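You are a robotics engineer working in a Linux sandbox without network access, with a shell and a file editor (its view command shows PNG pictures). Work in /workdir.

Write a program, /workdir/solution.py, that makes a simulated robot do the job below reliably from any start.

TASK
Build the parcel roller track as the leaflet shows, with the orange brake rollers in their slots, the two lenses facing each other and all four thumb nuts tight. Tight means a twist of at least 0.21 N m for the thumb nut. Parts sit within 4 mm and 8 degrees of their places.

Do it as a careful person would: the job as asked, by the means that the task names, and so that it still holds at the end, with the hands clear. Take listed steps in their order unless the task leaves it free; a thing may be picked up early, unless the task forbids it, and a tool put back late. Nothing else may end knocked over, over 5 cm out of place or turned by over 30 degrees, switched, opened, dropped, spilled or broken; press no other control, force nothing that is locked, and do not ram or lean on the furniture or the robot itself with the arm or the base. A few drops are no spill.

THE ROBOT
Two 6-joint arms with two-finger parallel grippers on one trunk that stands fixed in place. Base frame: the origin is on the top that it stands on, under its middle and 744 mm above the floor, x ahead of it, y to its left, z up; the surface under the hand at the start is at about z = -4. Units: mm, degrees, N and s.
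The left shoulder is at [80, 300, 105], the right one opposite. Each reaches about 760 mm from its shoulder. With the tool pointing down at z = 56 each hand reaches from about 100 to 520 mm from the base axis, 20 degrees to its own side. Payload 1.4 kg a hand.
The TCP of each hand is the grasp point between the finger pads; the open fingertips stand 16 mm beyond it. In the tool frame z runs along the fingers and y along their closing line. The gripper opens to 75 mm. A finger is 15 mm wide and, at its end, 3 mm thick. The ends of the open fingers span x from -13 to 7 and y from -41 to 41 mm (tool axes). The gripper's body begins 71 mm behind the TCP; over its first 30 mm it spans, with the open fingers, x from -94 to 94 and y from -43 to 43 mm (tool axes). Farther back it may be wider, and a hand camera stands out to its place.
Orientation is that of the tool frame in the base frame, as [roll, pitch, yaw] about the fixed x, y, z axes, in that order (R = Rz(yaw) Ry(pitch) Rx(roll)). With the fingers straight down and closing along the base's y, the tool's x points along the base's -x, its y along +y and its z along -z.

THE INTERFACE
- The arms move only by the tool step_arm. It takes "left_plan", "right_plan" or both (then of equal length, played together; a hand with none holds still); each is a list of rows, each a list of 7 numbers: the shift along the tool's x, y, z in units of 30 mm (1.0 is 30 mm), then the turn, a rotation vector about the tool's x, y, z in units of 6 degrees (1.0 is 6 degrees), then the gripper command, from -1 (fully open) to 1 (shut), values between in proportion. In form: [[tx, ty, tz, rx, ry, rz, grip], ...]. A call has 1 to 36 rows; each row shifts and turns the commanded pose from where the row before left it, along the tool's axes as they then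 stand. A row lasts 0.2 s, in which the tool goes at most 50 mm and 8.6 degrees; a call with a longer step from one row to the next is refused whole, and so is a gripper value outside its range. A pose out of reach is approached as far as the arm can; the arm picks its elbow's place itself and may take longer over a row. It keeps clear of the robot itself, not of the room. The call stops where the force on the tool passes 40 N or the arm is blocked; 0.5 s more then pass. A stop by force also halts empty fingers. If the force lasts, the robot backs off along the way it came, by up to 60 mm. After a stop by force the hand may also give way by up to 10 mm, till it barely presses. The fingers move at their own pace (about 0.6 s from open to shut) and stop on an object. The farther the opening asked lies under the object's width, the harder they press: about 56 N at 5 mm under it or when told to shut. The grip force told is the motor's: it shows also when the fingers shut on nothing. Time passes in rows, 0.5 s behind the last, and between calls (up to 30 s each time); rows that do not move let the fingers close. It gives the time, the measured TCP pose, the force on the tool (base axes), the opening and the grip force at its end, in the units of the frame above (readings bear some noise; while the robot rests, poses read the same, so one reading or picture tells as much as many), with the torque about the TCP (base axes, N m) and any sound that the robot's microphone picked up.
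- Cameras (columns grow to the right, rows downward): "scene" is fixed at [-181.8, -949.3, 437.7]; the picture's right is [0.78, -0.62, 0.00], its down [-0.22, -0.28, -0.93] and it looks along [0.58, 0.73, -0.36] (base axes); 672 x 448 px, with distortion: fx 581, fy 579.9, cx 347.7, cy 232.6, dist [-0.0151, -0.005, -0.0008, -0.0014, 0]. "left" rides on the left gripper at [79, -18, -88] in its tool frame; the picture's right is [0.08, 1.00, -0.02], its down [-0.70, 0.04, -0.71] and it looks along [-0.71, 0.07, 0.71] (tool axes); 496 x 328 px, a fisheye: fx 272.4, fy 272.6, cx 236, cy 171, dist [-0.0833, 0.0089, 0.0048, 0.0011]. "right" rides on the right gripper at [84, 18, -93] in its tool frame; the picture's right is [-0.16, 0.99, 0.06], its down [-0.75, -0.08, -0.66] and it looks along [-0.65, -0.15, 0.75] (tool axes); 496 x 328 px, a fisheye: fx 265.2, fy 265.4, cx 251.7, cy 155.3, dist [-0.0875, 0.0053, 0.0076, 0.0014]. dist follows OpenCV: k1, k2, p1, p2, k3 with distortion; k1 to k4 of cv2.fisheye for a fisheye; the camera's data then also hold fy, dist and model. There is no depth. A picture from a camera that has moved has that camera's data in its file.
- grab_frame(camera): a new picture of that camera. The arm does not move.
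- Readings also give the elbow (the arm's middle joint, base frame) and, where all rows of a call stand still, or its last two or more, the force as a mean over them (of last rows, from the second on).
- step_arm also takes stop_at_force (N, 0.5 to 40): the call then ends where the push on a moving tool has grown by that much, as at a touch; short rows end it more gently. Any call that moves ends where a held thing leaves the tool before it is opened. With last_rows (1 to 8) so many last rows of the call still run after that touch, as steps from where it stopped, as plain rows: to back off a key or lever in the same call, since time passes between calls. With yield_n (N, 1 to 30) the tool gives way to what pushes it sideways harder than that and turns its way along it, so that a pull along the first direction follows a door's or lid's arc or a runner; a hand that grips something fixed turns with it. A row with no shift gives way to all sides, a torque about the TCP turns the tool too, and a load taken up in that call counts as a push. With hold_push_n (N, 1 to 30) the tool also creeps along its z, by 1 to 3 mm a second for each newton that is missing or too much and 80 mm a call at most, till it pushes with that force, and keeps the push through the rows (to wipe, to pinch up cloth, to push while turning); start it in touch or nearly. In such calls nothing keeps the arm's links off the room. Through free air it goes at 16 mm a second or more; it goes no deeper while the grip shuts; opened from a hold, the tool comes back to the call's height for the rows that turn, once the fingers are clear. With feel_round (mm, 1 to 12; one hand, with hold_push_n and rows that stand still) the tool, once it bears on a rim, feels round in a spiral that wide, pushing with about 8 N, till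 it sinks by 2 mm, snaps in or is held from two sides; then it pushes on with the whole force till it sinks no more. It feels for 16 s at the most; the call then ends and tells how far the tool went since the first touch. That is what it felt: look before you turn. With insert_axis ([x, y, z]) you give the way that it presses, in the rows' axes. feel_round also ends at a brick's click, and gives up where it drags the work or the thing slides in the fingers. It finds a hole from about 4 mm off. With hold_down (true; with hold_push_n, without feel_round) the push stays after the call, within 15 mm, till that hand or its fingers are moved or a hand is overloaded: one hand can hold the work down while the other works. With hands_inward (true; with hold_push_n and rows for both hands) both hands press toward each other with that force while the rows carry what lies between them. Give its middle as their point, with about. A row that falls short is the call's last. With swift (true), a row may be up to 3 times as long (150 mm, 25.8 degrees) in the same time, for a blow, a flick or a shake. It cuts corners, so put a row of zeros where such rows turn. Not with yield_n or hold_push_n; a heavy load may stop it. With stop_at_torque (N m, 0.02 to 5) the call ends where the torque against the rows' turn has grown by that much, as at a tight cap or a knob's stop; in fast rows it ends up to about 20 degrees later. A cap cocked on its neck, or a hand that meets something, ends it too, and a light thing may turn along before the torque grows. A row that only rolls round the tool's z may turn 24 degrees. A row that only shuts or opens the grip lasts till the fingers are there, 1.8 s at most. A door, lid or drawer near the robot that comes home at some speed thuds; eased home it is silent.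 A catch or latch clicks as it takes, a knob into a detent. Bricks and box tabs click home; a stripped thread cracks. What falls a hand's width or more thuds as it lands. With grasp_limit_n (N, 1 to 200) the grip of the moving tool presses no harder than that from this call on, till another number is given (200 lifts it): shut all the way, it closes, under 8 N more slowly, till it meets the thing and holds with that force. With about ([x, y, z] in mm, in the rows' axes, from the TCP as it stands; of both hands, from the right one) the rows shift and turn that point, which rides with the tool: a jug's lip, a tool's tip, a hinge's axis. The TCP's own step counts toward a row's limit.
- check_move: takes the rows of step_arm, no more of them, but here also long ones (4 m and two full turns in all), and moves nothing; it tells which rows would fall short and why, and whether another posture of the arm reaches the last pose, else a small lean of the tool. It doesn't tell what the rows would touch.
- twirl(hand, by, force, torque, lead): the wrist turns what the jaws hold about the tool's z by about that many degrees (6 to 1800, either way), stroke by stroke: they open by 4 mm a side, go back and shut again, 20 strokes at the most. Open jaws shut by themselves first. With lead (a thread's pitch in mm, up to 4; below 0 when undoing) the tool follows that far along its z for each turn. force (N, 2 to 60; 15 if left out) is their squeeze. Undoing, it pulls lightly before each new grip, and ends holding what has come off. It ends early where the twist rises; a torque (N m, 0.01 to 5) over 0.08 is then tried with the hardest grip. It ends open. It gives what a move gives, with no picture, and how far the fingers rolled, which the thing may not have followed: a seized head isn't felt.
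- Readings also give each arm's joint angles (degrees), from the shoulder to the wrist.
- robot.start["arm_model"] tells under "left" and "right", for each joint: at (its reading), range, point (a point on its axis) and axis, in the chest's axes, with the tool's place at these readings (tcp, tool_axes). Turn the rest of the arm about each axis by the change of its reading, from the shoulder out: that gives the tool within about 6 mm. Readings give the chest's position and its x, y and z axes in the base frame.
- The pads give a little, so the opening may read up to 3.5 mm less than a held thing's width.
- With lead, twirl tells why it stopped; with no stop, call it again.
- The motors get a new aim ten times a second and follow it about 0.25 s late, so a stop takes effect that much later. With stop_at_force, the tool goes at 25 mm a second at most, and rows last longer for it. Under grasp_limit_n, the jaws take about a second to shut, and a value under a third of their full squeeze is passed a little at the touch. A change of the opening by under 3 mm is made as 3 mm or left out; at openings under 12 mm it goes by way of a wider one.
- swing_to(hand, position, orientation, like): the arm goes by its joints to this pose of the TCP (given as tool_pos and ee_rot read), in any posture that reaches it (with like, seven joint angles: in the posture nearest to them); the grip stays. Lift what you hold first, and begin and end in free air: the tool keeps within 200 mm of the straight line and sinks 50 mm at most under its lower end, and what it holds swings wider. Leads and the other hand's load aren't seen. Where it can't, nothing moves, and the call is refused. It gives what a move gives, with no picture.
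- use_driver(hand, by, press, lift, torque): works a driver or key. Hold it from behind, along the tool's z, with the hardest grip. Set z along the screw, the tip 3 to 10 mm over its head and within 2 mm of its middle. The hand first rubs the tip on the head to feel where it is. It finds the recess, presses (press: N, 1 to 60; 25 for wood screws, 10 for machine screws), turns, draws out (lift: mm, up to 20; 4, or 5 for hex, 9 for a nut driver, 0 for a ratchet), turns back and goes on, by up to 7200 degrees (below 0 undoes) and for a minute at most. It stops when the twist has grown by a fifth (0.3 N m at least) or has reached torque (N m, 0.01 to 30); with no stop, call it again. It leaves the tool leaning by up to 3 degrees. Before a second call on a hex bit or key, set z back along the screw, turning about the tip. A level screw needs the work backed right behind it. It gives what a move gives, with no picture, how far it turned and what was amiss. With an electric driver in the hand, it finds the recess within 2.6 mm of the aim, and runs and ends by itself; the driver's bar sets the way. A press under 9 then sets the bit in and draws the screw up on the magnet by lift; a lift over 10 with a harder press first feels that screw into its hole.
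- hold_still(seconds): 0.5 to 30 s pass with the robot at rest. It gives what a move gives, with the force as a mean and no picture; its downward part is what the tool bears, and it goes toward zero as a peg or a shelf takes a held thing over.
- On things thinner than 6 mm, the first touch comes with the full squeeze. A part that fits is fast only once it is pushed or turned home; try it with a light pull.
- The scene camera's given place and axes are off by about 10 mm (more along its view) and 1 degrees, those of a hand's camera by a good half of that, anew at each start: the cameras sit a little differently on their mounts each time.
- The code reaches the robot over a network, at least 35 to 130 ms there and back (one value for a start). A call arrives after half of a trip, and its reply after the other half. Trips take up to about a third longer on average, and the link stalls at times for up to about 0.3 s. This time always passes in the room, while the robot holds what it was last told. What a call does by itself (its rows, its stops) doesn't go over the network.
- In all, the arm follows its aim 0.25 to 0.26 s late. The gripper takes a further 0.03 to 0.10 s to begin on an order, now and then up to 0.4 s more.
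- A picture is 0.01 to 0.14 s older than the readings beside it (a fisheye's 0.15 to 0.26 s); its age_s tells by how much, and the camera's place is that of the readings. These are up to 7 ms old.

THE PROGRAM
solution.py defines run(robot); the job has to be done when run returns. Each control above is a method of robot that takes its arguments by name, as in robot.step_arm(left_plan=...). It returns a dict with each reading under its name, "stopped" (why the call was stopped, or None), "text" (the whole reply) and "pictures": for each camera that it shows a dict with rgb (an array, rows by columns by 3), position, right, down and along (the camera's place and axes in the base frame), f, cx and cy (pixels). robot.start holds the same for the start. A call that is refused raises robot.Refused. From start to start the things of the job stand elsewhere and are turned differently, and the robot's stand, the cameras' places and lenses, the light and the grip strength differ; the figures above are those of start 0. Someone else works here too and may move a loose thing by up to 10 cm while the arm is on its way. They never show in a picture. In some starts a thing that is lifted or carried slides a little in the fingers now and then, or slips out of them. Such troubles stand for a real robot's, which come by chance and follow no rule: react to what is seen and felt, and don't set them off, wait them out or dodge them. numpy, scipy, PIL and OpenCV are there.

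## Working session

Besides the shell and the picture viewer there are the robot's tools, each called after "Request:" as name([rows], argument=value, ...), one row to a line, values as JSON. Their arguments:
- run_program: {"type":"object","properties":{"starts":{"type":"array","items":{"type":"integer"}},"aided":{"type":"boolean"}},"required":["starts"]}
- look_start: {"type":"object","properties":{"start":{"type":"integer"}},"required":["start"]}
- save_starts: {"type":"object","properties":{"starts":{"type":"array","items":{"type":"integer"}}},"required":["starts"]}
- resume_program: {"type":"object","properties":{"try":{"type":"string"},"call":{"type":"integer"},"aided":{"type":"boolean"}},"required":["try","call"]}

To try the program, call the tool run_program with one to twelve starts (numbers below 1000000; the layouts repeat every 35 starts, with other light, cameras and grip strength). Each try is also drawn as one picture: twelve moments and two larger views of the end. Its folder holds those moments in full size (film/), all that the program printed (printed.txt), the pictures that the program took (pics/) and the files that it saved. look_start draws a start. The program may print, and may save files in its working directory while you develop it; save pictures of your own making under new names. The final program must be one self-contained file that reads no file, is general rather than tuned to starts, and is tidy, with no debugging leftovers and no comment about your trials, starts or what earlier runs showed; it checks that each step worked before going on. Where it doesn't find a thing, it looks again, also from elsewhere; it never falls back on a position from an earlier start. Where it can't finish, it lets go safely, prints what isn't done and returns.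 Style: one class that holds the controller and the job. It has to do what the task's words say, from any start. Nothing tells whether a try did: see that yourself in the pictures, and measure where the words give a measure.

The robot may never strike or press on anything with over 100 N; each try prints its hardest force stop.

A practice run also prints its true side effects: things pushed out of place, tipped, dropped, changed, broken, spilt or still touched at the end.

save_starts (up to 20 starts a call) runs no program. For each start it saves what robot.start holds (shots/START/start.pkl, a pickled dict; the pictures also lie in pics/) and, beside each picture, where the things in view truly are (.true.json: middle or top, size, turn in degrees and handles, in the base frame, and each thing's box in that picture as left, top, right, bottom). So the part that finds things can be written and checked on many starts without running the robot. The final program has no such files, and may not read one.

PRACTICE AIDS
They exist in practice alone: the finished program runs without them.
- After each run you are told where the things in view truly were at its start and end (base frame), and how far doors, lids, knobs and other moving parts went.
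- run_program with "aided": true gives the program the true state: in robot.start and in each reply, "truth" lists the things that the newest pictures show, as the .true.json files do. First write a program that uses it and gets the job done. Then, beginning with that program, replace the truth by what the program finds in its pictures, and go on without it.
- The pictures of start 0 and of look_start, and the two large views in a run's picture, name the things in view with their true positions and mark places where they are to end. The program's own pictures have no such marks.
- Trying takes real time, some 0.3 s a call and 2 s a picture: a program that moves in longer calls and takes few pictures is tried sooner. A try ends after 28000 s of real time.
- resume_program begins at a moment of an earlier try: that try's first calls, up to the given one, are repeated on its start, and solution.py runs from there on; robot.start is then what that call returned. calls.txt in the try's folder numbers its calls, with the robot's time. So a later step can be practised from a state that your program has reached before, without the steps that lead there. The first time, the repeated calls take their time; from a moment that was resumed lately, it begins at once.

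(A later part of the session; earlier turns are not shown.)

```bash
cd /workdir; cat src/00_head.py src/05_init.py src/10_model.py
```

```text
"""Builds the parcel roller track with two soft arms and their hand cameras.

The program keeps one Kalman filter over the arms' calibration, the kit's size and every part's pose. Each picture
updates it by fitting the outlines of the parts' models to the edges seen. All moves are aimed in that estimate.
Lengths are in mm and angles in degrees.
"""
from contextlib import contextmanager, suppress
from functools import cache
from itertools import islice, product

import cv2
import numpy as np
from scipy.optimize import linear_sum_assignment
from scipy.spatial import ConvexHull
from scipy.spatial.transform import Rotation


class Record:
    """Named values."""

    def __init__(self, **values):
        vars(self).update(values)


HANDS = ("left", "right")
OTHER = {"left": "right", "right": "left"}
SIDE = {"left": 1, "right": -1}

# The arm: each joint's offset from the one before and its axis, then the TCP's offset from the last joint.
LINKS = np.array([[0, 0, 0], [20, 0, 105], [0, 0, 264], [-60, 0, 245], [0, 0, 74], [0, 0, 0]], float)
AXES = np.eye(3)[[2, 1, 1, 1, 0, 2]]
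TCP = np.array([44, 0, 166.3])
LIMITS = np.array([[-144, -80, 26, -85, -75, -115], [144, 112, 168, 85.5, 75, 115]])
WEIGHTS = [(1, 13.7, (0, 0, 130)), (2, 9.8, (-50, 0, 120)), (3, 4.9, (0, 0, 55)), (5, 9.8, (10, 0, 55))]
SAG = np.array([0, 0.045, 0.02, 0.42, 0.6, 0.85])  # degrees that a link droops under each N m
PLAY = np.array([0.22, 0.06, 0.04, 0.05, 0.10, 0.10])  # how far a link trails its motor
GIVE = np.degrees(1 / np.array([80, 80, 80, 10, 10, 10]))  # degrees that a motor yields to each N m
FRICTION = np.array([0.44, 0.36, 0.36, 0.76, 0.66, 0.82])  # how far an unloaded motor trails its command
DRAG = np.array([0, 0.12, 0.125, 0.4, 0.6, 0.6])  # how much farther under each N m
JERK = np.array([0.08, 0.18, 0.22, 0.16, 0.10, 0.14])  # by how much a joint that moves misses its aim
SLACK = np.array([0.10, 0.08, 0.08, 0.15, 0.15, 0.20])  # what the calibration leaves unexplained
REST = {hand: np.array([15.0 * SIDE[hand], -35, 75, 78, 0, 0]) for hand in HANDS}
# The left arm's postures for looking over the bench, with the camera on one side of the fingers and then on the other.
SWEEP = np.array([[swing, 0, 85, 77, 36 * way, -96 * way]
                  for way, swings in ((1, (-45, -20, 10, 35, 60)), (-1, (80, 50, 20, -10, -40, -65, -90))) for swing in swings])
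# Where on the base plate the left hand looks to calibrate itself, from how far, how steeply and toward which bearing.
CLOSE_VIEWS = ((0, 330, 55, -45), (-150, 200, 60, -60), (-260, 200, 80, 30), (-200, 170, 35, -20), (-100, 200, 85, 0))
FULL_OPENING = 75.0
PADS = np.array([0, 0, 10.0])  # the middle of what the fingertips touch, in the tool's frame
TILTS = np.r_[-54:-42:3, -42:42:6, 42:55:3]  # of the fingers against a part's upright
# A finger's cross sections: z, its thickness at the front, the x and thickness of its ridge, the x of its back edge.
FINGER = ((16, 2.5, 0, 2.7, -4.5), (0, 7, -5, 7.3, -16), (-20, 13.5, -13, 15, -32), (-40, 21, -24, 27, -56),
          (-56, 26, -35, 44, -90), (-80, 26, -35, 44, -90))
# Boxes round the arm, by the frame that they ride on: -1 is the foot, 0 to 5 the joints, 6 the tool.
HULL = {-1: [((-42, 42), (-42, 42), (0, 140)), ((-38, 38), (-102, 102), (0, 8))],
        1: [((-36, 36), (-42, 42), (-35, 300))],
        2: [((-92, -28), (-36, 36), (-10, 280))],
        3: [((-85, 30), (-32, 32), (0, 108))],
        6: [((-75, -13), (-31, 31), (-170, -100)), ((-94, 6), (-48, 48), (-100, -66))]}

# The kit at size 1, in the base plate's frame: x along the arrow, z up from the bench.
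KIT = Record(plate=12.0, stud_x=156.0, stud_y=69.0, stud_r=4.0, stud_top=81.0, thread=66.0, post_x=-185.0, post_y=69.0,
             post_w=5.0, post_top=62.0, pocket_x=186.0, pocket_top=32.0, pocket_in_x=5.8, pocket_in_y=51.8,
             pocket_out_x=8.8, pocket_out_y=54.6, tail=-80.2, neck=39.6, tip=80.8, shaft=7.3, barb=21.7,
             pitch=36.0, slot=4.15, slot_floor=21.0, chamfer=2.4, axis=38.0, hole=4.4, barrel=57.3, axle=3.2, lens_z=36.5, lens_r=8.3)
# How each part is held and put in: its width and the height of the grip on it, how far the fingertips reach beyond that,
# the grip's turns about z and shifts along x, the turns about z and about x that leave the part the same, how far it sinks
# onto its seat, and its weight in N.
FITS = {kind: Record(width=width, height=height, depth=depth, sides=sides, shifts=shifts, yaws=yaws, spins=spins, entry=entry,
                     weight=weight)
        for kinds, width, height, depth, sides, shifts, yaws, spins, entry, weight in (
            (["rail"], 18, 17, 12, [0], (0, -36, 36, -72, 72), (0, 180), [0], 69, 2.7),
            (["bar"], 18, 13, 6, [0], range(-90, 91, 30), (0, 180), [0], 35, 1.3),
            (["roller", "brake"], 28, 0, 6, [0], (0, -15, 15), (0, 180), (0, -10, 10, -20, 20), 22, 0.6),
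            (["nut"], 27.5, 11, 5, [0], [0], range(0, 360, 15), [0], 15, 0.1),
            (["sensor", "reflector"], 24, 36, 9, (0, 90, 180, 270), [0], [0], [0], 22, 0.3),
            (["stop"], 8, 60, 11, [0], (0, -20, 20), (0, 180), [0], 20, 0.7)) for kind in kinds}
# How each part shows from above: how many there are, the pictures' layer and the contrast that counts as faint in it, the
# heights at which it shows, how high its origin lies, half its length, and the turn after which it looks the same.
SIGNS = {kind: Record(count=count, layer=layer, faint=faint, levels=levels, lift=lift, reach=reach, period=period)
         for kind, count, layer, faint, levels, lift, reach, period in (
             ("base", 1, "yellow", 0.15, [12.05], 0, 82, 360),
             ("rail", 2, "bright", 0.08, [33], 0, 170, 180),
             ("bar", 2, "green", 0.12, [14], 0, 170, 180),
             ("roller", 6, "blue", 0.15, [25], 20.3, 60, 180),
             ("brake", 2, "orange", 0.25, [25], 20.3, 60, 180),
             ("sensor", 1, "yellow", 0.2, [8, 44], 0, 17, 90),
             ("reflector", 1, "red", 0.2, [8, 46], 0, 17, 90),
             ("stop", 1, "dark", 0.08, [32, 52, 72], 5.7, 50, 180),
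             ("nut", 4, "dark", 0.1, [13], 0, 14, 1))}
# A nut: how high over its seat the thread takes, its pitch, how far the fingers open round it, their squeeze in N while it
# runs down, and the twists in N m that the wrist reads, friction included, when it is snug and when it is tight.
NUT = Record(start=7.0, pitch=1.25, spare=16.0, squeeze=12, snug=0.25, tight=0.55)
RACKS = {"roller": (44, 24, 9), "brake": (44, 24, 9), "stop": (33, 24, 27)}  # half length, half width and height
BEAMS, BLOCKS = ("rail", "bar"), ("sensor", "reflector")
# The leaflet at width 1: its height, its lean, and the middle and the scale of its view from above.
LEAFLET = Record(height=0.722, lean=30.0, plan=(0, -0.315, 0.116), scale=0.000728)
CREASE = 0.75  # the cosine under which two faces meet in an edge that shows
CELL = 2.5  # of the maps of the bench
MIDDLE, BENCH = ((60, 540), (-400, 440)), ((-150, 850), (-900, 850))
HUES = {"red": 0.0, "orange": 23.0, "yellow": 50.0, "green": 125.0, "blue": 218.0}
SHADES = {"hole": 0.1, "dark": 0.4, "plate": 0.7, "bench": 1.0, "rail": 1.5, "steel": 1.6, "shank": 0.8, "white": 2.0,
          "red": 0.7, "orange": 0.9, "yellow": 1.3, "green": 0.6, "blue": 0.8, "wood": 0.6, "arm": 0.4}
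CLEAREST_FIRST = ["base", "roller", "bar", "brake", "sensor", "reflector", "rail", "stop", "nut"]
TONES = list(HUES) + [tone for tone in SHADES if tone not in HUES]


def rot(vector):
    return cv2.Rodrigues(np.radians(np.asarray(vector, float)))[0]


def rotvec(matrix):
    return Rotation.from_matrix(matrix).as_rotvec(degrees=True)


def pose(place=(0, 0, 0), turn=None):
    result = np.eye(4)
    result[:3, 3] = place
    if turn is not None:
        result[:3, :3] = turn
    return result


def nudge(delta):
    return pose(delta[:3], rot(delta[3:6]))


def inverse(frame):
    return pose(-frame[:3, :3].T @ frame[:3, 3], frame[:3, :3].T)


def apply(frame, points):
    shift = frame[:3, 3] if frame.ndim == 2 else frame[:, None, :3, 3]
    return np.asarray(points, float) @ frame[..., :3, :3].swapaxes(-1, -2) + shift


def unit(vectors):
    return vectors / (np.linalg.norm(vectors, axis=-1, keepdims=True) + 1e-12)


def wrap(angle, period=360.0):
    return (angle + period / 2) % period - period / 2


def yaw_of(frame):
    return np.degrees(np.arctan2(frame[1, 0], frame[0, 0]))


def adjoint(frame):
    """Takes a small shift and turn along a frame's own axes to the same motion in the axes that it is given in."""
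    turn, (x, y, z) = frame[:3, :3], np.radians(frame[:3, 3])
    result = np.zeros((6, 6))
    result[:3, :3] = result[3:, 3:] = turn
    result[:3, 3:] = np.array([[0, -z, y], [z, 0, -x], [-y, x, 0]]) @ turn
    return result


def box(xs, ys, zs):
    return np.array(list(product(xs, ys, zs)), float)


def can(radius, ends, at=(0, 0, 0), axis=2, sides=20):
    angles = np.arange(sides) * 2 * np.pi / sides
    radius *= 1 + (np.pi / sides) ** 2 / 4
    points = [(radius * np.cos(angle), radius * np.sin(angle), end) for end in ends for angle in angles]
    return np.roll(points, axis + 1, axis=1) + at


def mesh(solids):
    """Faces and edges of a shape made of convex solids, each given as (tone, corner points)."""
    planes, owners, edges, first = [], [], [], 0
    for number, (_, points) in enumerate(solids):
        hull = ConvexHull(points)
        _, keep, face = np.unique(hull.equations.round(4) + 0.0, axis=0, return_index=True, return_inverse=True)
        face = face.ravel() + len(planes)
        for own, (corners, neighbours) in enumerate(zip(hull.simplices + first, hull.neighbors)):
            edges += [(corners[k - 2], corners[k - 1], face[own], face[other])
                      for k, other in enumerate(neighbours) if face[own] < face[other]]
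        planes += list(hull.equations[keep])
        owners += [number] * len(keep)
        first += len(points)
    planes, owners, edges = np.array(planes), np.array(owners), np.array(edges)
    corners = np.vstack([points for _, points in solids])
    return Record(corners=corners, planes=planes, owners=owners, edges=edges,
                  starts=np.searchsorted(owners, np.arange(len(solids))),
                  tones=np.array([TONES.index(tone) for tone, _ in solids])[owners],
                  sharp=(planes[edges[:, 2], :3] * planes[edges[:, 3], :3]).sum(1) < CREASE,
                  low=corners.min(0), high=corners.max(0))


def lattice(low, high, step):
    return box(*(np.linspace(a, b, int((b - a) / step) + 2) for a, b in zip(low, high)))


def distance_to(shape, points):
    """How far points lie outside a shape at the least; negative inside."""
    return np.maximum.reduceat(points @ shape.planes[:, :3].T + shape.planes[:, 3], shape.starts, axis=-1).min(-1)


def finger_sections(opening):
    """The corners of both fingers' cross sections from tip to root, in the tool's frame."""
    return np.array([[[(x, side * (opening / 2 + y), z) for x, y in ((7.5, 0), (7.5, front), (ridge, thick), (back, 2), (back, 0))]
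                      for z, front, ridge, thick, back in FINGER] for side in (-1, 1)])


@cache
def finger_mesh(opening):
    return mesh([("arm", part.reshape(-1, 3)) for finger in finger_sections(opening) for part in (finger[:3], finger[2:])])


def kit_solids(k=KIT):
    """The parts' shapes at size 1. Their origins lie in the middle of the underside, a roller's on its axis."""
    skin = 0.1
    base = [("plate", box((-200, 200), (-90, 90), (0, k.plate))),
            ("yellow", box((k.tail, k.neck), (-k.shaft, k.shaft), (k.plate, k.plate + skin))),
            ("yellow", np.vstack([box([k.neck], (-k.barb, k.barb), (k.plate, k.plate + skin)),
                                  box([k.tip], [0], (k.plate, k.plate + skin))])),
            ("plate", box((k.pocket_x - k.pocket_out_x, k.pocket_x + k.pocket_out_x),
                          (-k.pocket_out_y, k.pocket_out_y), (k.plate, k.pocket_top))),
            ("hole", box((k.pocket_x - k.pocket_in_x, k.pocket_x + k.pocket_in_x),
                         (-k.pocket_in_y, k.pocket_in_y), (k.pocket_top, k.pocket_top + skin)))]
    for x, y in product((-k.stud_x, k.stud_x), (-k.stud_y, k.stud_y)):
        base += [("shank", can(k.stud_r, (k.plate, k.thread), (x, y, 0), sides=12)),
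                 ("steel", np.vstack([can(k.stud_r, (k.thread, k.stud_top - 1.5), (x, y, 0), sides=12),
                                      can(k.stud_r - 1, [k.stud_top], (x, y, 0), sides=12)]))]
    for tone, y in (("red", k.post_y), ("yellow", -k.post_y)):
        wide, narrow = (-k.post_w, k.post_w), (1.2 - k.post_w, k.post_w - 1.2)
        base.append((tone, np.vstack([box(wide, wide, (k.plate, k.post_top - 3)),
                                      box(narrow, narrow, [k.post_top])]) + (k.post_x, y, 0)))
    slots = (np.arange(8) - 3.5) * k.pitch
    rail = [("rail", box((-170, 170), (-9, 9), (0, k.slot_floor)))]
    for span in np.column_stack([[-170, *slots + k.slot], [*slots - k.slot, 170]]):
        crown = span + k.chamfer * np.array([1, -1]) * (np.abs(span) < 170)
        rail.append(("rail", np.vstack([box(span, (-9, 9), (k.slot_floor, 34 - k.chamfer)), box(crown, (-9, 9), [34])])))

    def holes(top):
        return [("hole", can(k.hole, (top, top + skin), (x, 0, 0), sides=12)) for x in (-k.stud_x, k.stud_x)]

    def roller(tone):
        return [(tone, can(14, (-k.barrel, k.barrel), axis=0, sides=28)), ("steel", can(k.axle, (-76, 76), axis=0, sides=12))]

    def block(tone, lens):
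        return [(tone, box((-12, 12), (-12, 12), (0, 50))), (lens, can(k.lens_r, (12, 12.5), (0, 0, k.lens_z), axis=0))]

    return {"base": base, "rail": rail + holes(34), "bar": [("green", box((-170, 170), (-9, 9), (0, 20)))] + holes(20),
            "roller": roller("blue"), "brake": roller("orange"),
            "nut": [("dark", can(13.65, (4, 16), sides=24)), ("hole", can(4.15, (16, 16 + skin), sides=12)),
                    ("shank", can(7.5, (0, 4), sides=12))],
            "stop": [("dark", box((-50, 50), (-4, 4), (0, 75)))],
            "sensor": block("yellow", "hole"), "reflector": block("red", "white")}


class Trouble(Exception):
    """A step did not work."""


class Job:
    def __init__(self, robot):
        self.robot, self.random = robot, np.random.default_rng(0)
        self.meshes = {kind: mesh(solids) for kind, solids in kit_solids().items()}
        self.mean, self.cov = np.zeros(0), np.zeros((0, 0))
        self.unknowns([0.05, 5], [1, -5])
        self.base, self.parts, self.furniture, self.arm = None, [], [], {}
        self.steps, self.extent, self.last_seen, self.reply = [], None, {}, robot.start
        for hand in HANDS:
            tool = self.tool_reading(robot.start, hand)
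            arm = self.arm[hand] = Record(foot=np.array([60.0, 300 * SIDE[hand], 0]), aim=tool, grip=-1.0, held=None,
                                          width=FULL_OPENING, play=np.zeros(6), trim=np.zeros((2, 6)))
            arm.joints = self.joints_for(hand, tool)
            arm.offsets, arm.slack = self.unknowns([0.7, 0.7, 0.7, 2.5, 2, 2.5]), self.unknowns(SLACK)
            arm.bias = self.unknowns(np.zeros(6))
            arm.stand = self.unknowns([7, 3.5, 3, 0.25, 0.3, 0], [0, 0, 0, 0, -1.1, 0])
            mount = inverse(tool) @ self.camera_pose(robot.start["pictures"][hand])
            arm.camera = self.new_thing("camera", hand, mount, [5, 4, 7, 0.5, 0.6, 0.4])
            arm.fingers = Record(kind="arm", parent=hand)
            arm.hull = {link: Record(kind="arm", parent=hand, mesh=mesh([("arm", box(*span)) for span in spans]))
                        for link, spans in HULL.items()}
            arm.hull[7] = Record(kind="arm", parent=hand, mesh=mesh([("arm", self.camera_points(mount))]))
            self.read(hand, tool)

    # ---- Kinematics

    def links(self, hand, joints):
        """The frames of the six joints and of the tool, for one set of joint angles or many."""
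        frames = [pose(self.arm[hand].foot)]
        for offset, axis, angle in zip(LINKS, AXES, np.radians(joints).T[..., None, None]):
            cross = np.zeros((4, 4))
            cross[:3, :3] = np.cross(np.eye(3), axis)
            frames.append(frames[-1] @ (pose(offset) + np.sin(angle) * cross + (1 - np.cos(angle)) * (cross @ cross)))
        return frames[1:] + [frames[-1] @ pose(TCP)]

    def joints_for(self, hand, tools):
        """Joint angles for one tool pose or many; NaN where it is out of reach."""
        turn = tools[..., :3, :3]
        wrist = tools[..., :3, 3] - turn @ TCP - self.arm[hand].foot
        swing = np.arctan2(wrist[..., 1], wrist[..., 0])
        cos, sin = np.cos(swing)[..., None], np.sin(swing)[..., None]
        outward, across = cos * turn[..., 0, :] + sin * turn[..., 1, :], cos * turn[..., 1, :] - sin * turn[..., 0, :]
        pitch = np.arctan2(outward[..., 2], turn[..., 2, 2]) % (2 * np.pi)
        out = np.hypot(wrist[..., 0], wrist[..., 1]) - LINKS[1, 0] - LINKS[4, 2] * np.sin(pitch)
        up = wrist[..., 2] - LINKS[1, 2] - LINKS[4, 2] * np.cos(pitch)
        upper, fore = np.linalg.norm(LINKS[2:4], axis=1)
        cosine = (out ** 2 + up ** 2 - upper ** 2 - fore ** 2) / (2 * upper * fore)
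        bend = np.arccos(np.where(np.abs(cosine) < 1, cosine, np.nan))
        shoulder = np.arctan2(out, up) - np.arctan2(fore * np.sin(bend), upper + fore * np.cos(bend))
        elbow = bend - np.arctan2(LINKS[3, 0], LINKS[3, 2])
        return np.degrees(np.stack([swing, shoulder, elbow, pitch - shoulder - elbow,
                                    -np.arcsin(np.clip(across[..., 2], -1, 1)),
                                    np.arctan2(across[..., 0], across[..., 1])], -1))

    def torques(self, hand, joints, weights):
        """What the joints bear in N m under weights, each given as (link, N, place on the link)."""
        frames = np.array(self.links(hand, joints))
        axes, torques = np.einsum("kij,kj->ki", frames[:6, :3, :3], AXES), np.zeros(6)
        for link, weight, place in weights:
            levers = apply(frames[link], place) - frames[:6, :3, 3]
            torques += weight / 1000 * np.cross(levers, axes)[:, 2] * (np.arange(6) <= link)
        return torques

    def stand(self, hand):
        """Takes the arm from where it is read to stand to where it truly stands."""
        arm = self.arm[hand]
        return pose(arm.foot) @ nudge(self.mean[arm.stand]) @ pose(-arm.foot)

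    def posture(self, hand):
        """The true joint angles."""
        arm = self.arm[hand]
        return arm.joints + arm.sag - PLAY * arm.play + self.mean[arm.offsets] + self.mean[arm.slack]

    def posture_for(self, hand, tools):
        """The true joint angles for true tool poses; NaN where the arm can't take them."""
        joints = self.joints_for(hand, inverse(self.stand(hand)) @ tools)
        return np.where(self.leeway(hand, joints)[..., None] >= 0, joints, np.nan)

    def leeway(self, hand, joints):
        """How far true joint angles stay from the nearest limit."""
        offsets = self.mean[self.arm[hand].offsets]
        return np.minimum(joints - np.maximum(offsets, 0) - LIMITS[0], LIMITS[1] - joints + np.minimum(offsets, 0)).min(-1)

    def eased(self, hand, tools):
        """Tool poses, leaned outward about the load or the fingertips as far as the wrist's limit requires."""
        arm, shape, tools = self.arm[hand], tools.shape, tools.reshape(-1, 4, 4).copy()
        point = arm.held.local[:3, 3] if arm.held else np.array([0, 0, FINGER[0][0]])
        pivots, most = apply(tools, [point])[:, 0], LIMITS[1, 3] + min(self.mean[arm.offsets][3], 0) - 1.5
        for _ in range(5):
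            joints = np.nan_to_num(self.joints_for(hand, inverse(self.stand(hand)) @ tools))
            swing, lean = np.radians(joints[:, 0]), 0.7 * np.clip(joints[:, [3]] - most, 0, 7)
            turns = Rotation.from_rotvec(lean * np.column_stack([np.sin(swing), -np.cos(swing), 0 * swing]), degrees=True)
            tools[:, :3, :3] = turns.as_matrix() @ tools[:, :3, :3]
            tools[:, :3, 3] = pivots - tools[:, :3, :3] @ point
        return tools.reshape(shape)

    # ---- The estimate

    def unknowns(self, spreads, values=0.0):
        """Adds unknowns to the filter and returns where they stand in it."""
        first, count = len(self.mean), len(spreads)
        self.mean = np.append(self.mean, np.zeros(count) + values)
        self.cov = np.pad(self.cov, (0, count))
        self.cov[first:, first:] = np.diag(np.square(spreads))
        return slice(first, first + count)

    def loosen(self, where, spreads, keep=1.0):
        """Keeps a share of what is known of some unknowns and adds doubt to them."""
        keep = np.zeros(len(spreads)) + keep
        self.mean[where] *= keep
        self.cov[where] *= keep[:, None]
        self.cov[:, where] *= keep
        self.cov[where, where] += np.diag(np.square(spreads))

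    def observe(self, slopes, surplus, noise):
        """Updates the estimate by how far some measurements exceed what it foretold."""
        gain = self.cov @ slopes.T @ np.linalg.inv(slopes @ self.cov @ slopes.T + np.diag(np.square(noise)))
        self.mean, self.cov = self.mean + gain @ surplus, self.cov - gain @ slopes @ self.cov

    @property
    def size(self):
        return self.mean[0]

    @property
    def bench(self):
        return self.mean[1]

    def tool_frame(self, hand):
        """The tool's true pose and how it moves with each unknown."""
        arm, stand = self.arm[hand], self.stand(hand)
        frames = stand @ np.array(self.links(hand, self.posture(hand)))
        axes = np.einsum("kij,kj->ki", frames[:6, :3, :3], AXES)
        slopes = np.zeros((6, len(self.mean)))
        slopes[:, arm.slack] = slopes[:, arm.offsets] = np.hstack([np.radians(np.cross(frames[:6, :3, 3], axes)), axes]).T
        slopes[:, arm.stand] = adjoint(stand @ pose(arm.foot))
        return frames[-1], slopes

    def frame(self, thing):
        """A thing's true pose and how it moves with each unknown. It rides on the bench, a hand or another part."""
        if thing.parent is None:
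            below, slopes = pose((0, 0, self.bench)), np.zeros((6, len(self.mean)))
            slopes[2, 1] = 1
        elif thing.parent in HANDS:
            below, slopes = self.tool_frame(thing.parent)
        else:
            below, slopes = self.frame(thing.parent)
            slopes[:3, 0] += below[:3, :3] @ thing.local[:3, 3]
            below = below @ pose((self.size - 1) * thing.local[:3, 3])
        delta = self.mean[thing.delta]
        shifted = below @ thing.local @ pose(delta[:3])
        slopes[:, thing.delta] = adjoint(shifted)
        return shifted @ pose(turn=rot(delta[3:])), slopes

    def where(self, thing):
        return self.frame(thing)[0]

    def tool(self, hand):
        return self.tool_frame(hand)[0]

    def new_thing(self, kind, parent, local, spreads):
        return Record(kind=kind, parent=parent, local=local, delta=self.unknowns(spreads), mesh=self.meshes.get(kind),
                      share=None, points=0, sides=np.zeros(4))

    def attach(self, thing, parent, local, spreads):
        thing.parent, thing.local = parent, local
        self.loosen(thing.delta, spreads, keep=0.0)

    def allow_slip(self, part, spreads):
        """Adds doubt to a held part's pose: shifts and turns between the pads, in the tool's axes."""
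        root = adjoint(inverse(part.local) @ pose(PADS)) * spreads
        self.cov[part.delta, part.delta] += root @ root.T

    def doubt(self, part, amount):
        """Allows for a part having moved by about so many mm."""
        if part.parent in HANDS:
            self.allow_slip(part, amount * np.array([1, 0.2, 1, 0.6, 2.2, 0.5]))
        elif part.parent is None:
            self.loosen(part.delta, self.lying(part.kind, amount))
        else:
            self.loosen(part.delta, amount * np.append(np.full(4, 0.7), np.full(2, min(40 / SIGNS[part.kind].reach, 1))))

    def scale_of(self, thing):
        return self.size if thing.kind in self.meshes else 1.0
```

```bash
cd /workdir; cat src/20_vision.py
```

```text
    # ---- Pictures

    @staticmethod
    def camera_pose(picture):
        axes = np.column_stack([picture["right"], picture["down"], picture["along"]])
        return pose(picture["position"], Rotation.from_matrix(axes).as_matrix())

    @staticmethod
    def lens_of(picture):
        angles = np.linspace(0, np.pi, 1000)
        powers = np.minimum(angles, 1.4)[:, None] ** np.array([2, 4, 6, 8])
        return Record(angles=angles, radii=angles * (1 + powers @ np.asarray(picture["dist"])[:4]),
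                      focal=np.array([picture["f"], picture["fy"]]), centre=np.array([picture["cx"], picture["cy"]]))

    @staticmethod
    def project(lens, points):
        """Pixels of points given in the camera's frame."""
        off_axis = np.hypot(points[..., 0], points[..., 1]) + 1e-9
        radius = np.interp(np.arctan2(off_axis, points[..., 2]), lens.angles, lens.radii)
        return lens.centre + lens.focal * points[..., :2] * (radius / off_axis)[..., None]

    @staticmethod
    def rays(lens, pixels):
        flat = (pixels - lens.centre) / lens.focal
        angle = np.interp(np.linalg.norm(flat, axis=-1), lens.radii, lens.angles)[..., None]
        return np.concatenate([unit(flat) * np.sin(angle), np.cos(angle)], -1)

    @staticmethod
    def sample(image, pixels):
        pixels = pixels.astype(np.float32)
        return cv2.remap(image, pixels, None, cv2.INTER_LINEAR)

    def develop(self, hand, picture):
        """Balances a picture's colours and maps how well each pixel fits each of the kit's colours."""
        raw = picture["rgb"].astype(np.float32)
        lens = self.lens_of(picture)
        rows, columns = np.indices(raw.shape[:2])
        radius = np.hypot(columns - lens.centre[0], rows - lens.centre[1]).astype(int)
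        ring = np.bincount(radius.ravel(), raw.mean(2).ravel()) / np.maximum(np.bincount(radius.ravel()), 1)
        valid = radius < np.flatnonzero(ring > 14).max() - 3
        valid[[0, -1]] = valid[:, [0, -1]] = False
        some = cv2.blur(raw, (3, 3))[valid][::23] + 1
        cast = np.median(some / some.mean(1, keepdims=True), 0)
        rgb = raw * (80 / cast / max(np.median(some.mean(1)), 25)).astype(np.float32)
        soft = cv2.GaussianBlur(rgb, (0, 0), 0.8)
        hue, saturation, value = cv2.split(cv2.cvtColor(soft, cv2.COLOR_RGB2HSV))
        chroma = saturation * value
        purity = chroma / (value + 12)
        vivid, tinted = np.clip((purity - 0.2) / 0.16, 0, 1), np.clip((purity - 0.08) / 0.1, 0, 1)
        widths = {"red": 15, "orange": 17, "yellow": 20, "green": 55, "blue": 30}
        hues = [np.clip(2.5 - 2.5 * np.abs(wrap(hue - HUES[tone])) / widths[tone], 0, 1) for tone in HUES]
        light = np.log(soft.mean(2) + 10)
        relief = np.clip(light - cv2.medianBlur((36 * light).astype(np.uint8), 71) / np.float32(36), -0.7, 0.7) * (1 - vivid)
        layers = {tone: vivid * fit * np.minimum(chroma / 70, 1) for tone, fit in zip(HUES, hues)}
        return Record(hand=hand, lens=lens, rgb=rgb, valid=valid.astype(np.float32), vivid=vivid, light=light, chroma=chroma,
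                      colours=[fit * (0.7 * tinted + 0.3 * vivid) for fit in hues],
                      layers=dict(layers, bright=relief, dark=-relief), stance=self.stance())

    # ---- Fitting models to pictures

    def scenery(self):
        """Everything that is known, each with its pose."""
        things = [(part, self.where(part)) for part in self.parts]
        things += [(thing, pose([0, 0, self.bench])) for thing in self.furniture]
        for hand, arm in self.arm.items():
            frames = self.stand(hand) @ np.array(self.links(hand, self.posture(hand)) + [pose(arm.foot)])
            things += [(arm.fingers, frames[6])] + [(body, frames[min(link, 6)]) for link, body in arm.hull.items()]
        return things

    def stage(self, shot):
        """Everything that may show in a picture, each with its pose in the camera's frame.

        A camera sees its own hand's load always the same way, and so always with the same error: the bias.
        """
        arm = self.arm[shot.hand]
        back = inverse(self.where(arm.camera))
        return [(thing, back @ frame @ nudge(self.mean[arm.bias]) if thing is arm.held else back @ frame)
                for thing, frame in self.scenery() if thing is not arm.hull[7]]

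    def cast(self, stage, rays):
        """What each ray from the camera meets first: its distance, the thing, the face and the face's tone and normal."""
        hits = Record(depth=np.full(len(rays), np.inf), thing=np.full(len(rays), -1), face=np.zeros(len(rays), int),
                      tone=np.full(len(rays), TONES.index("bench")), normal=np.zeros((len(rays), 3)))
        for number, (thing, frame) in enumerate(stage):
            shape, scale = thing.mesh, self.scale_of(thing)
            eye, local = -frame[:3, 3] @ frame[:3, :3] / scale, rays @ frame[:3, :3] + 1e-9
            low, high = (shape.low - eye) / local, (shape.high - eye) / local
            near = np.flatnonzero(np.maximum(np.minimum(low, high).max(1), 0) < np.maximum(low, high).min(1))
            if not len(near):
                continue
            rate = local[near] @ shape.planes[:, :3].T + 1e-12
            reach = -(shape.planes[:, :3] @ eye + shape.planes[:, 3]) / rate
            entries = np.where(rate < 0, reach, -np.inf)
            entry = np.maximum.reduceat(entries, shape.starts, axis=1)
            leave = np.minimum.reduceat(np.where(rate > 0, reach, np.inf), shape.starts, axis=1)
            entry = np.where((entry < leave) & (entry > 0), entry, np.inf)
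            depth, solid = entry.min(1), entry.argmin(1)
            first = depth * scale < hits.depth[near]
            face, near = np.where(shape.owners == solid[:, None], entries, -np.inf).argmax(1)[first], near[first]
            hits.depth[near], hits.thing[near], hits.face[near] = depth[first] * scale, number, face
            hits.tone[near], hits.normal[near] = shape.tones[face], shape.planes[face, :3] @ frame[:3, :3].T
        return hits

    def outline(self, shot, thing, stage):
        """Points on the edges of a thing that should show in a picture, with what should lie on either side."""
        number = [other is thing for other, _ in stage].index(True)
        frame, shape, scale, lens = stage[number][1], thing.mesh, self.scale_of(thing), shot.lens
        eye = -frame[:3, 3] @ frame[:3, :3] / scale
        facing = (shape.planes[:, :3] @ eye + shape.planes[:, 3] > 0)[shape.edges[:, 2:]]
        chosen = (facing[:, 0] != facing[:, 1]) | (facing.all(1) & shape.sharp)
        edges, crease = shape.edges[chosen], facing.all(1)[chosen]
        start, end = (apply(frame, shape.corners[edges[:, k]] * scale) for k in (0, 1))
        arcs = 2 * np.arcsin(np.linalg.norm(unit(start) - unit(end), axis=1) / 2) + 1e-9
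        total = np.cumsum(arcs) * lens.focal[0]
        marks = np.arange(1, total[-1], np.clip(total[-1] / 350, 2.5, 5))
        which = np.searchsorted(total, marks)
        rest = (total[which] - marks) / lens.focal[0]
        pulls = np.sin([rest, arcs[which] - rest]) / np.linalg.norm([start[which], end[which]], axis=2)
        points = end[which] + (start - end)[which] * (pulls[0] / pulls.sum(0))[:, None]
        pixels = self.project(lens, points)
        shown = np.flatnonzero(self.sample(shot.valid, pixels[None])[0] > 0.99) if len(pixels) else []
        if len(shown) < 8:
            return None
        which, points, pixels = which[shown], points[shown], pixels[shown]
        along = unit(self.project(lens, points + 0.1 * unit(end - start)[which]) - pixels)
        normals = along[:, ::-1] * (1, -1)
        count, depth = len(points), np.linalg.norm(points, axis=1)
        hits = self.cast(stage, np.vstack([self.rays(lens, pixels - 1.8 * normals), self.rays(lens, pixels + 1.8 * normals),
                                           unit(points)]))
        depths, tones, faces = (array.reshape(3, count) for array in (hits.depth, hits.tone, hits.face))
        own = hits.thing.reshape(3, count) == number
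        own &= shape.owners[np.where(own, faces, 0)] == shape.owners[edges[which, 2]]
        up = self.where(self.arm[shot.hand].camera)[2, :3]
        surface = np.where((hits.thing < 0)[:, None], up, hits.normal).reshape(3, count, 3)
        folded = (tones[0] == tones[1]) & ((surface[0] * surface[1]).sum(1) < CREASE)
        keep = (depths[2] > depth - 0.8) & (own | (depths > 0.95 * depth - 3))[:2].all(0) & own[:2].any(0)
        keep &= np.where(crease[which], folded & own[:2].all(0), (tones[0] != tones[1]) | folded)
        keep &= (tones[:2] != TONES.index("arm")).all(0)
        if keep.sum() < 8:
            return None
        shade = np.log(np.array([SHADES[tone] for tone in TONES])[tones] * (0.7 + 0.3 * surface @ up))
        flip = ~own[0]
        sign = np.where(flip, -1, 1)
        return Record(frame=frame, points=points[keep], pixels=pixels[keep], normals=(normals * sign[:, None])[keep],
                      inner=np.where(flip, tones[1], tones[0])[keep], outer=np.where(flip, tones[0], tones[1])[keep],
                      contrast=((shade[0] - shade[1]) * sign)[keep], edges=edges[which][keep])

    def edge_scores(self, shot, line, pixels, gap):
        """How much the picture looks like the expected edges (rows) at trial places (columns), from 0 to 1."""
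        inside, outside = pixels - gap * line.normals[:, None], pixels + gap * line.normals[:, None]
        step = self.sample(shot.light, inside) - self.sample(shot.light, outside)
        trust = np.clip(line.contrast / 0.6, -1, 1)[:, None]
        step = np.maximum(step * np.minimum(1, 1 + trust), -step * np.minimum(1, 1 - trust))
        scores = np.maximum(step ** 2 / (step ** 2 + 0.02), 0.7 * self.sample(shot.vivid, outside))
        scores *= 1 - self.sample(shot.vivid, inside)
        for tone, colour in enumerate(shot.colours):
            rows = np.flatnonzero(line.inner == tone)
            if len(rows):
                within, beyond = self.sample(colour, inside[rows]), self.sample(colour, outside[rows])
                fold = within * beyond * step[rows] ** 2 / (step[rows] ** 2 + 0.02)
                strong, weak = (self.sample(shot.chroma, at[rows]) for at in (inside, outside))
                beyond *= np.clip(3 * weak / (strong + 1) - 1.3, 0, 1)
                scores[rows] = np.where((line.outer[rows] == tone)[:, None], fold, within * (1 - beyond))
        return scores * (self.sample(shot.valid, outside) > 0.99)

    def pixel_slopes(self, shot, thing, line):
        """How each outline point moves in the picture with the thing's shift, turn (camera's axes) and size."""
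        lever = line.points - line.frame[:3, 3]
        moves = np.concatenate([np.broadcast_to(np.eye(3), (len(lever), 3, 3)),
                                np.radians(np.cross(np.eye(3), line.points[:, None])),
                                lever[:, None] / self.size], 1)
        return (self.project(shot.lens, line.points[:, None] + 1e-3 * moves) - line.pixels[:, None]) / 1e-3

    def seen_slopes(self, shot, thing):
        """How the thing's shift, turn and size as the camera sees them follow from the unknowns."""
        arm = self.arm[shot.hand]
        (camera, camera_slopes), (frame, slopes) = self.frame(arm.camera), self.frame(thing)
        slopes[:, arm.bias] = adjoint(frame) * (thing is arm.held)
        return np.vstack([adjoint(inverse(camera)) @ (slopes - camera_slopes), np.eye(1, len(self.mean))])

    def search(self, shot, line, slopes, root):
        """The likeliest of many trial poses, in units of the present doubt."""
        rows = np.unique(np.linspace(0, len(slopes) - 1, 130).astype(int))
        few = Record(**{name: getattr(line, name)[rows] for name in ("pixels", "normals", "inner", "outer", "contrast")})
        moves = np.einsum("nkc,kj->njc", slopes[rows], root)
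        across = np.einsum("njc,nc->nj", moves, few.normals)
        spreads, ways = np.linalg.eigh(across.T @ across / len(rows))
        spreads = np.sqrt(np.maximum(spreads, 1e-9))
        trials = self.random.normal(size=(int(np.clip(150 * spreads[-1], 200, 1500)), 7)) * np.minimum(spreads, 1.3) @ ways.T
        trials[0] = 0
        for gap in np.clip(spreads[-1] * np.array([0.5, 0.3, 0.15, 0]), 2, 5):
            scores = self.edge_scores(shot, few, few.pixels[:, None] + trials @ moves, gap).mean(0)
            best = trials[np.argsort(0.004 * (trials ** 2).sum(1) - scores)[:15]]
            jitter = self.random.normal(size=(240, 7)) * np.minimum(0.4 * gap / spreads, 0.4) @ ways.T
            trials = np.vstack([best, np.repeat(best, 16, 0) + jitter])
        return best[0]

    def edges_near(self, shot, line):
        """The picture's edges across each outline point: their offsets in pixels and how well they fit."""
        offsets = np.arange(-6, 6.1, 0.5)
        places = line.pixels[:, None] + offsets[:, None] * line.normals[:, None]
        along = line.normals[:, None, ::-1] * (1, -1)
        profile = sum(self.sample(shot.rgb, places + shift * along) for shift in (-1, 0, 1)) / 3
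        slope = np.linalg.norm(profile[:, 4:] + profile[:, 3:-1] - profile[:, 1:-3] - profile[:, :-4], axis=2)
        before, here, after = slope[:, :-2], slope[:, 1:-1], slope[:, 2:]
        peak = (here > before) & (here >= after)
        found = offsets[3:-3] + 0.25 * peak * (after - before) / np.maximum(2 * here - before - after, 1e-6)
        strongest = cv2.dilate(here, np.ones((1, 11), np.uint8)) + 1e-6
        return found, self.edge_scores(shot, line, places[:, 3:-3], 2.0) * peak * (here / strongest) ** 2

    def match(self, shot, thing, need=0.3):
        """Fits one thing to a picture and updates the estimate. Returns the share of its outline that was found."""
        before = self.mean.copy()
        line = self.outline(shot, thing, self.stage(shot))
        if line is None:
            return None
        seen = self.seen_slopes(shot, thing)
        values, ways = np.linalg.eigh(seen @ self.cov @ seen.T)
        values = np.sqrt(np.maximum(values, 1e-12))
        root, gain = ways * values, self.cov @ seen.T @ (ways / values)
        slopes = self.pixel_slopes(shot, thing, line)
        guess, moved = np.zeros(10), 0.0
        if np.linalg.norm(np.einsum("nkc,nc->nk", slopes, line.normals) @ root, axis=1).mean() > 1.2:
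            guess[:7], moved = self.search(shot, line, slopes, root), np.inf
        for _ in range(3):
            if moved:
                self.mean = before + gain @ guess[:7]
                line = self.outline(shot, thing, self.stage(shot))
                if line is None:
                    self.mean = before
                    return None
                slopes = self.pixel_slopes(shot, thing, line)
            # The last three columns stand for blur that fattens or shifts the whole outline.
            rim = (line.inner != line.outer) * np.sign(line.contrast)
            design = np.column_stack([np.einsum("nkc,nc->nk", slopes, line.normals) @ root, 0.3 * rim, 0.15 * line.normals])
            found, fits = self.edges_near(shot, line)
            start = design[:, :7] @ guess[:7]
            found = found + start[:, None]
            noise = 0.6 ** 2 * max(1, len(found) / 70)
            for width in (2.5, 1.8, 1.3, 1.0, 0.8, 0.7, 0.7):
                votes = fits * np.exp(-0.5 * ((found - (design @ guess)[:, None]) / width) ** 2)
                support = votes.sum(1)
                weights = support ** 2 / (support ** 2 + 0.1) / noise
                information = design.T @ (design * weights[:, None]) + np.eye(10)
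                guess = np.linalg.solve(information, design.T @ (weights * (votes * found).sum(1) / (support + 1e-9)))
            moved = np.abs(design[:, :7] @ guess[:7] - start).mean()
            if moved < 1.0:
                break
        share, thing.points = float(np.minimum(support * 1.5, 1).mean()), len(support)
        self.report(shot, thing, line, share, guess, support)  # DEV
        if share < need or guess[:7] @ guess[:7] > 45:
            self.mean = before
            return 0.0
        self.mean = before + gain @ guess[:7]
        self.cov = self.cov - gain @ (np.eye(7) - np.linalg.inv(information)[:7, :7]) @ gain.T
        self.cov = (self.cov + self.cov.T) / 2
        if thing.kind in BLOCKS and share > 0.5:
            self.weigh_sides(shot, thing)
        return share

    def weigh_sides(self, shot, block):
        """Gathers evidence on which side of the sensor or the reflector bears the lens: there it lacks the body's colour."""
        stage, frame = self.stage(shot), inverse(self.where(self.arm[shot.hand].camera)) @ self.where(block)
        for side in range(4):
            face = frame @ pose(turn=rot([0, 0, 90 * side]))
            points = apply(face, self.size * box([12], (-2.5, 2.5), (KIT.lens_z - 2, KIT.lens_z + 2, 14, 20)))
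            pixels, depths = self.project(shot.lens, points)[None], np.linalg.norm(points, axis=1)
            breadth = -unit(points[0]) @ face[:3, 0] * 2 * KIT.lens_r * shot.lens.focal[0] / depths[0]
            if self.sample(shot.valid, pixels).min() > 0.99 and (self.cast(stage, unit(points)).depth > depths - 4).all():
                lens, body = self.sample(shot.chroma, pixels).reshape(2, 2, 2).mean((0, 2))
                block.sides[side] += np.clip(breadth / 5 - 0.8, 0, 2) * np.clip(2.6 - 4 * lens / (body + 1), -1, 1)

    def snap(self, hand):
        picture = self.robot.grab_frame(camera=hand)["pictures"][hand]
        self.read(hand, self.camera_pose(picture) @ inverse(self.arm[hand].camera.local))
        return self.develop(hand, picture)

    def rematch(self, shot, thing, amounts):
        """Fits a thing as if it had moved by each of some amounts. A greater one has to fit clearly better to be believed."""
        start, trials = (self.mean, self.cov), []
        for number, amount in enumerate(amounts):
            self.mean, self.cov = (array.copy() for array in start)
            self.doubt(thing, amount)
            share = self.match(shot, thing, need=0.4 if number else 0.3)
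            trials.append(((share or 0) - 0.08 * np.sqrt(number), share, self.mean, self.cov))
            if share is None or share > 0.85:
                break
        _, share, self.mean, self.cov = max(trials, key=lambda trial: trial[0])
        return share

    def look(self, hand, focus=None):
        """Takes a picture and fits all that is near to it. The hand's load and a part in focus may have moved a little."""
        shot = self.snap(hand)
        eye = self.where(self.arm[hand].camera)[:3, 3]
        for thing in sorted(self.parts, key=lambda thing: CLEAREST_FIRST.index(thing.kind)):
            if thing.parent == hand or thing is focus:
                thing.share = self.rematch(shot, thing, (0.25 * (thing.parent == hand), 2.5, 6))
            else:
                thing.share = self.match(shot, thing) if np.linalg.norm(self.where(thing)[:3, 3] - eye) < 450 else None
        return shot
```

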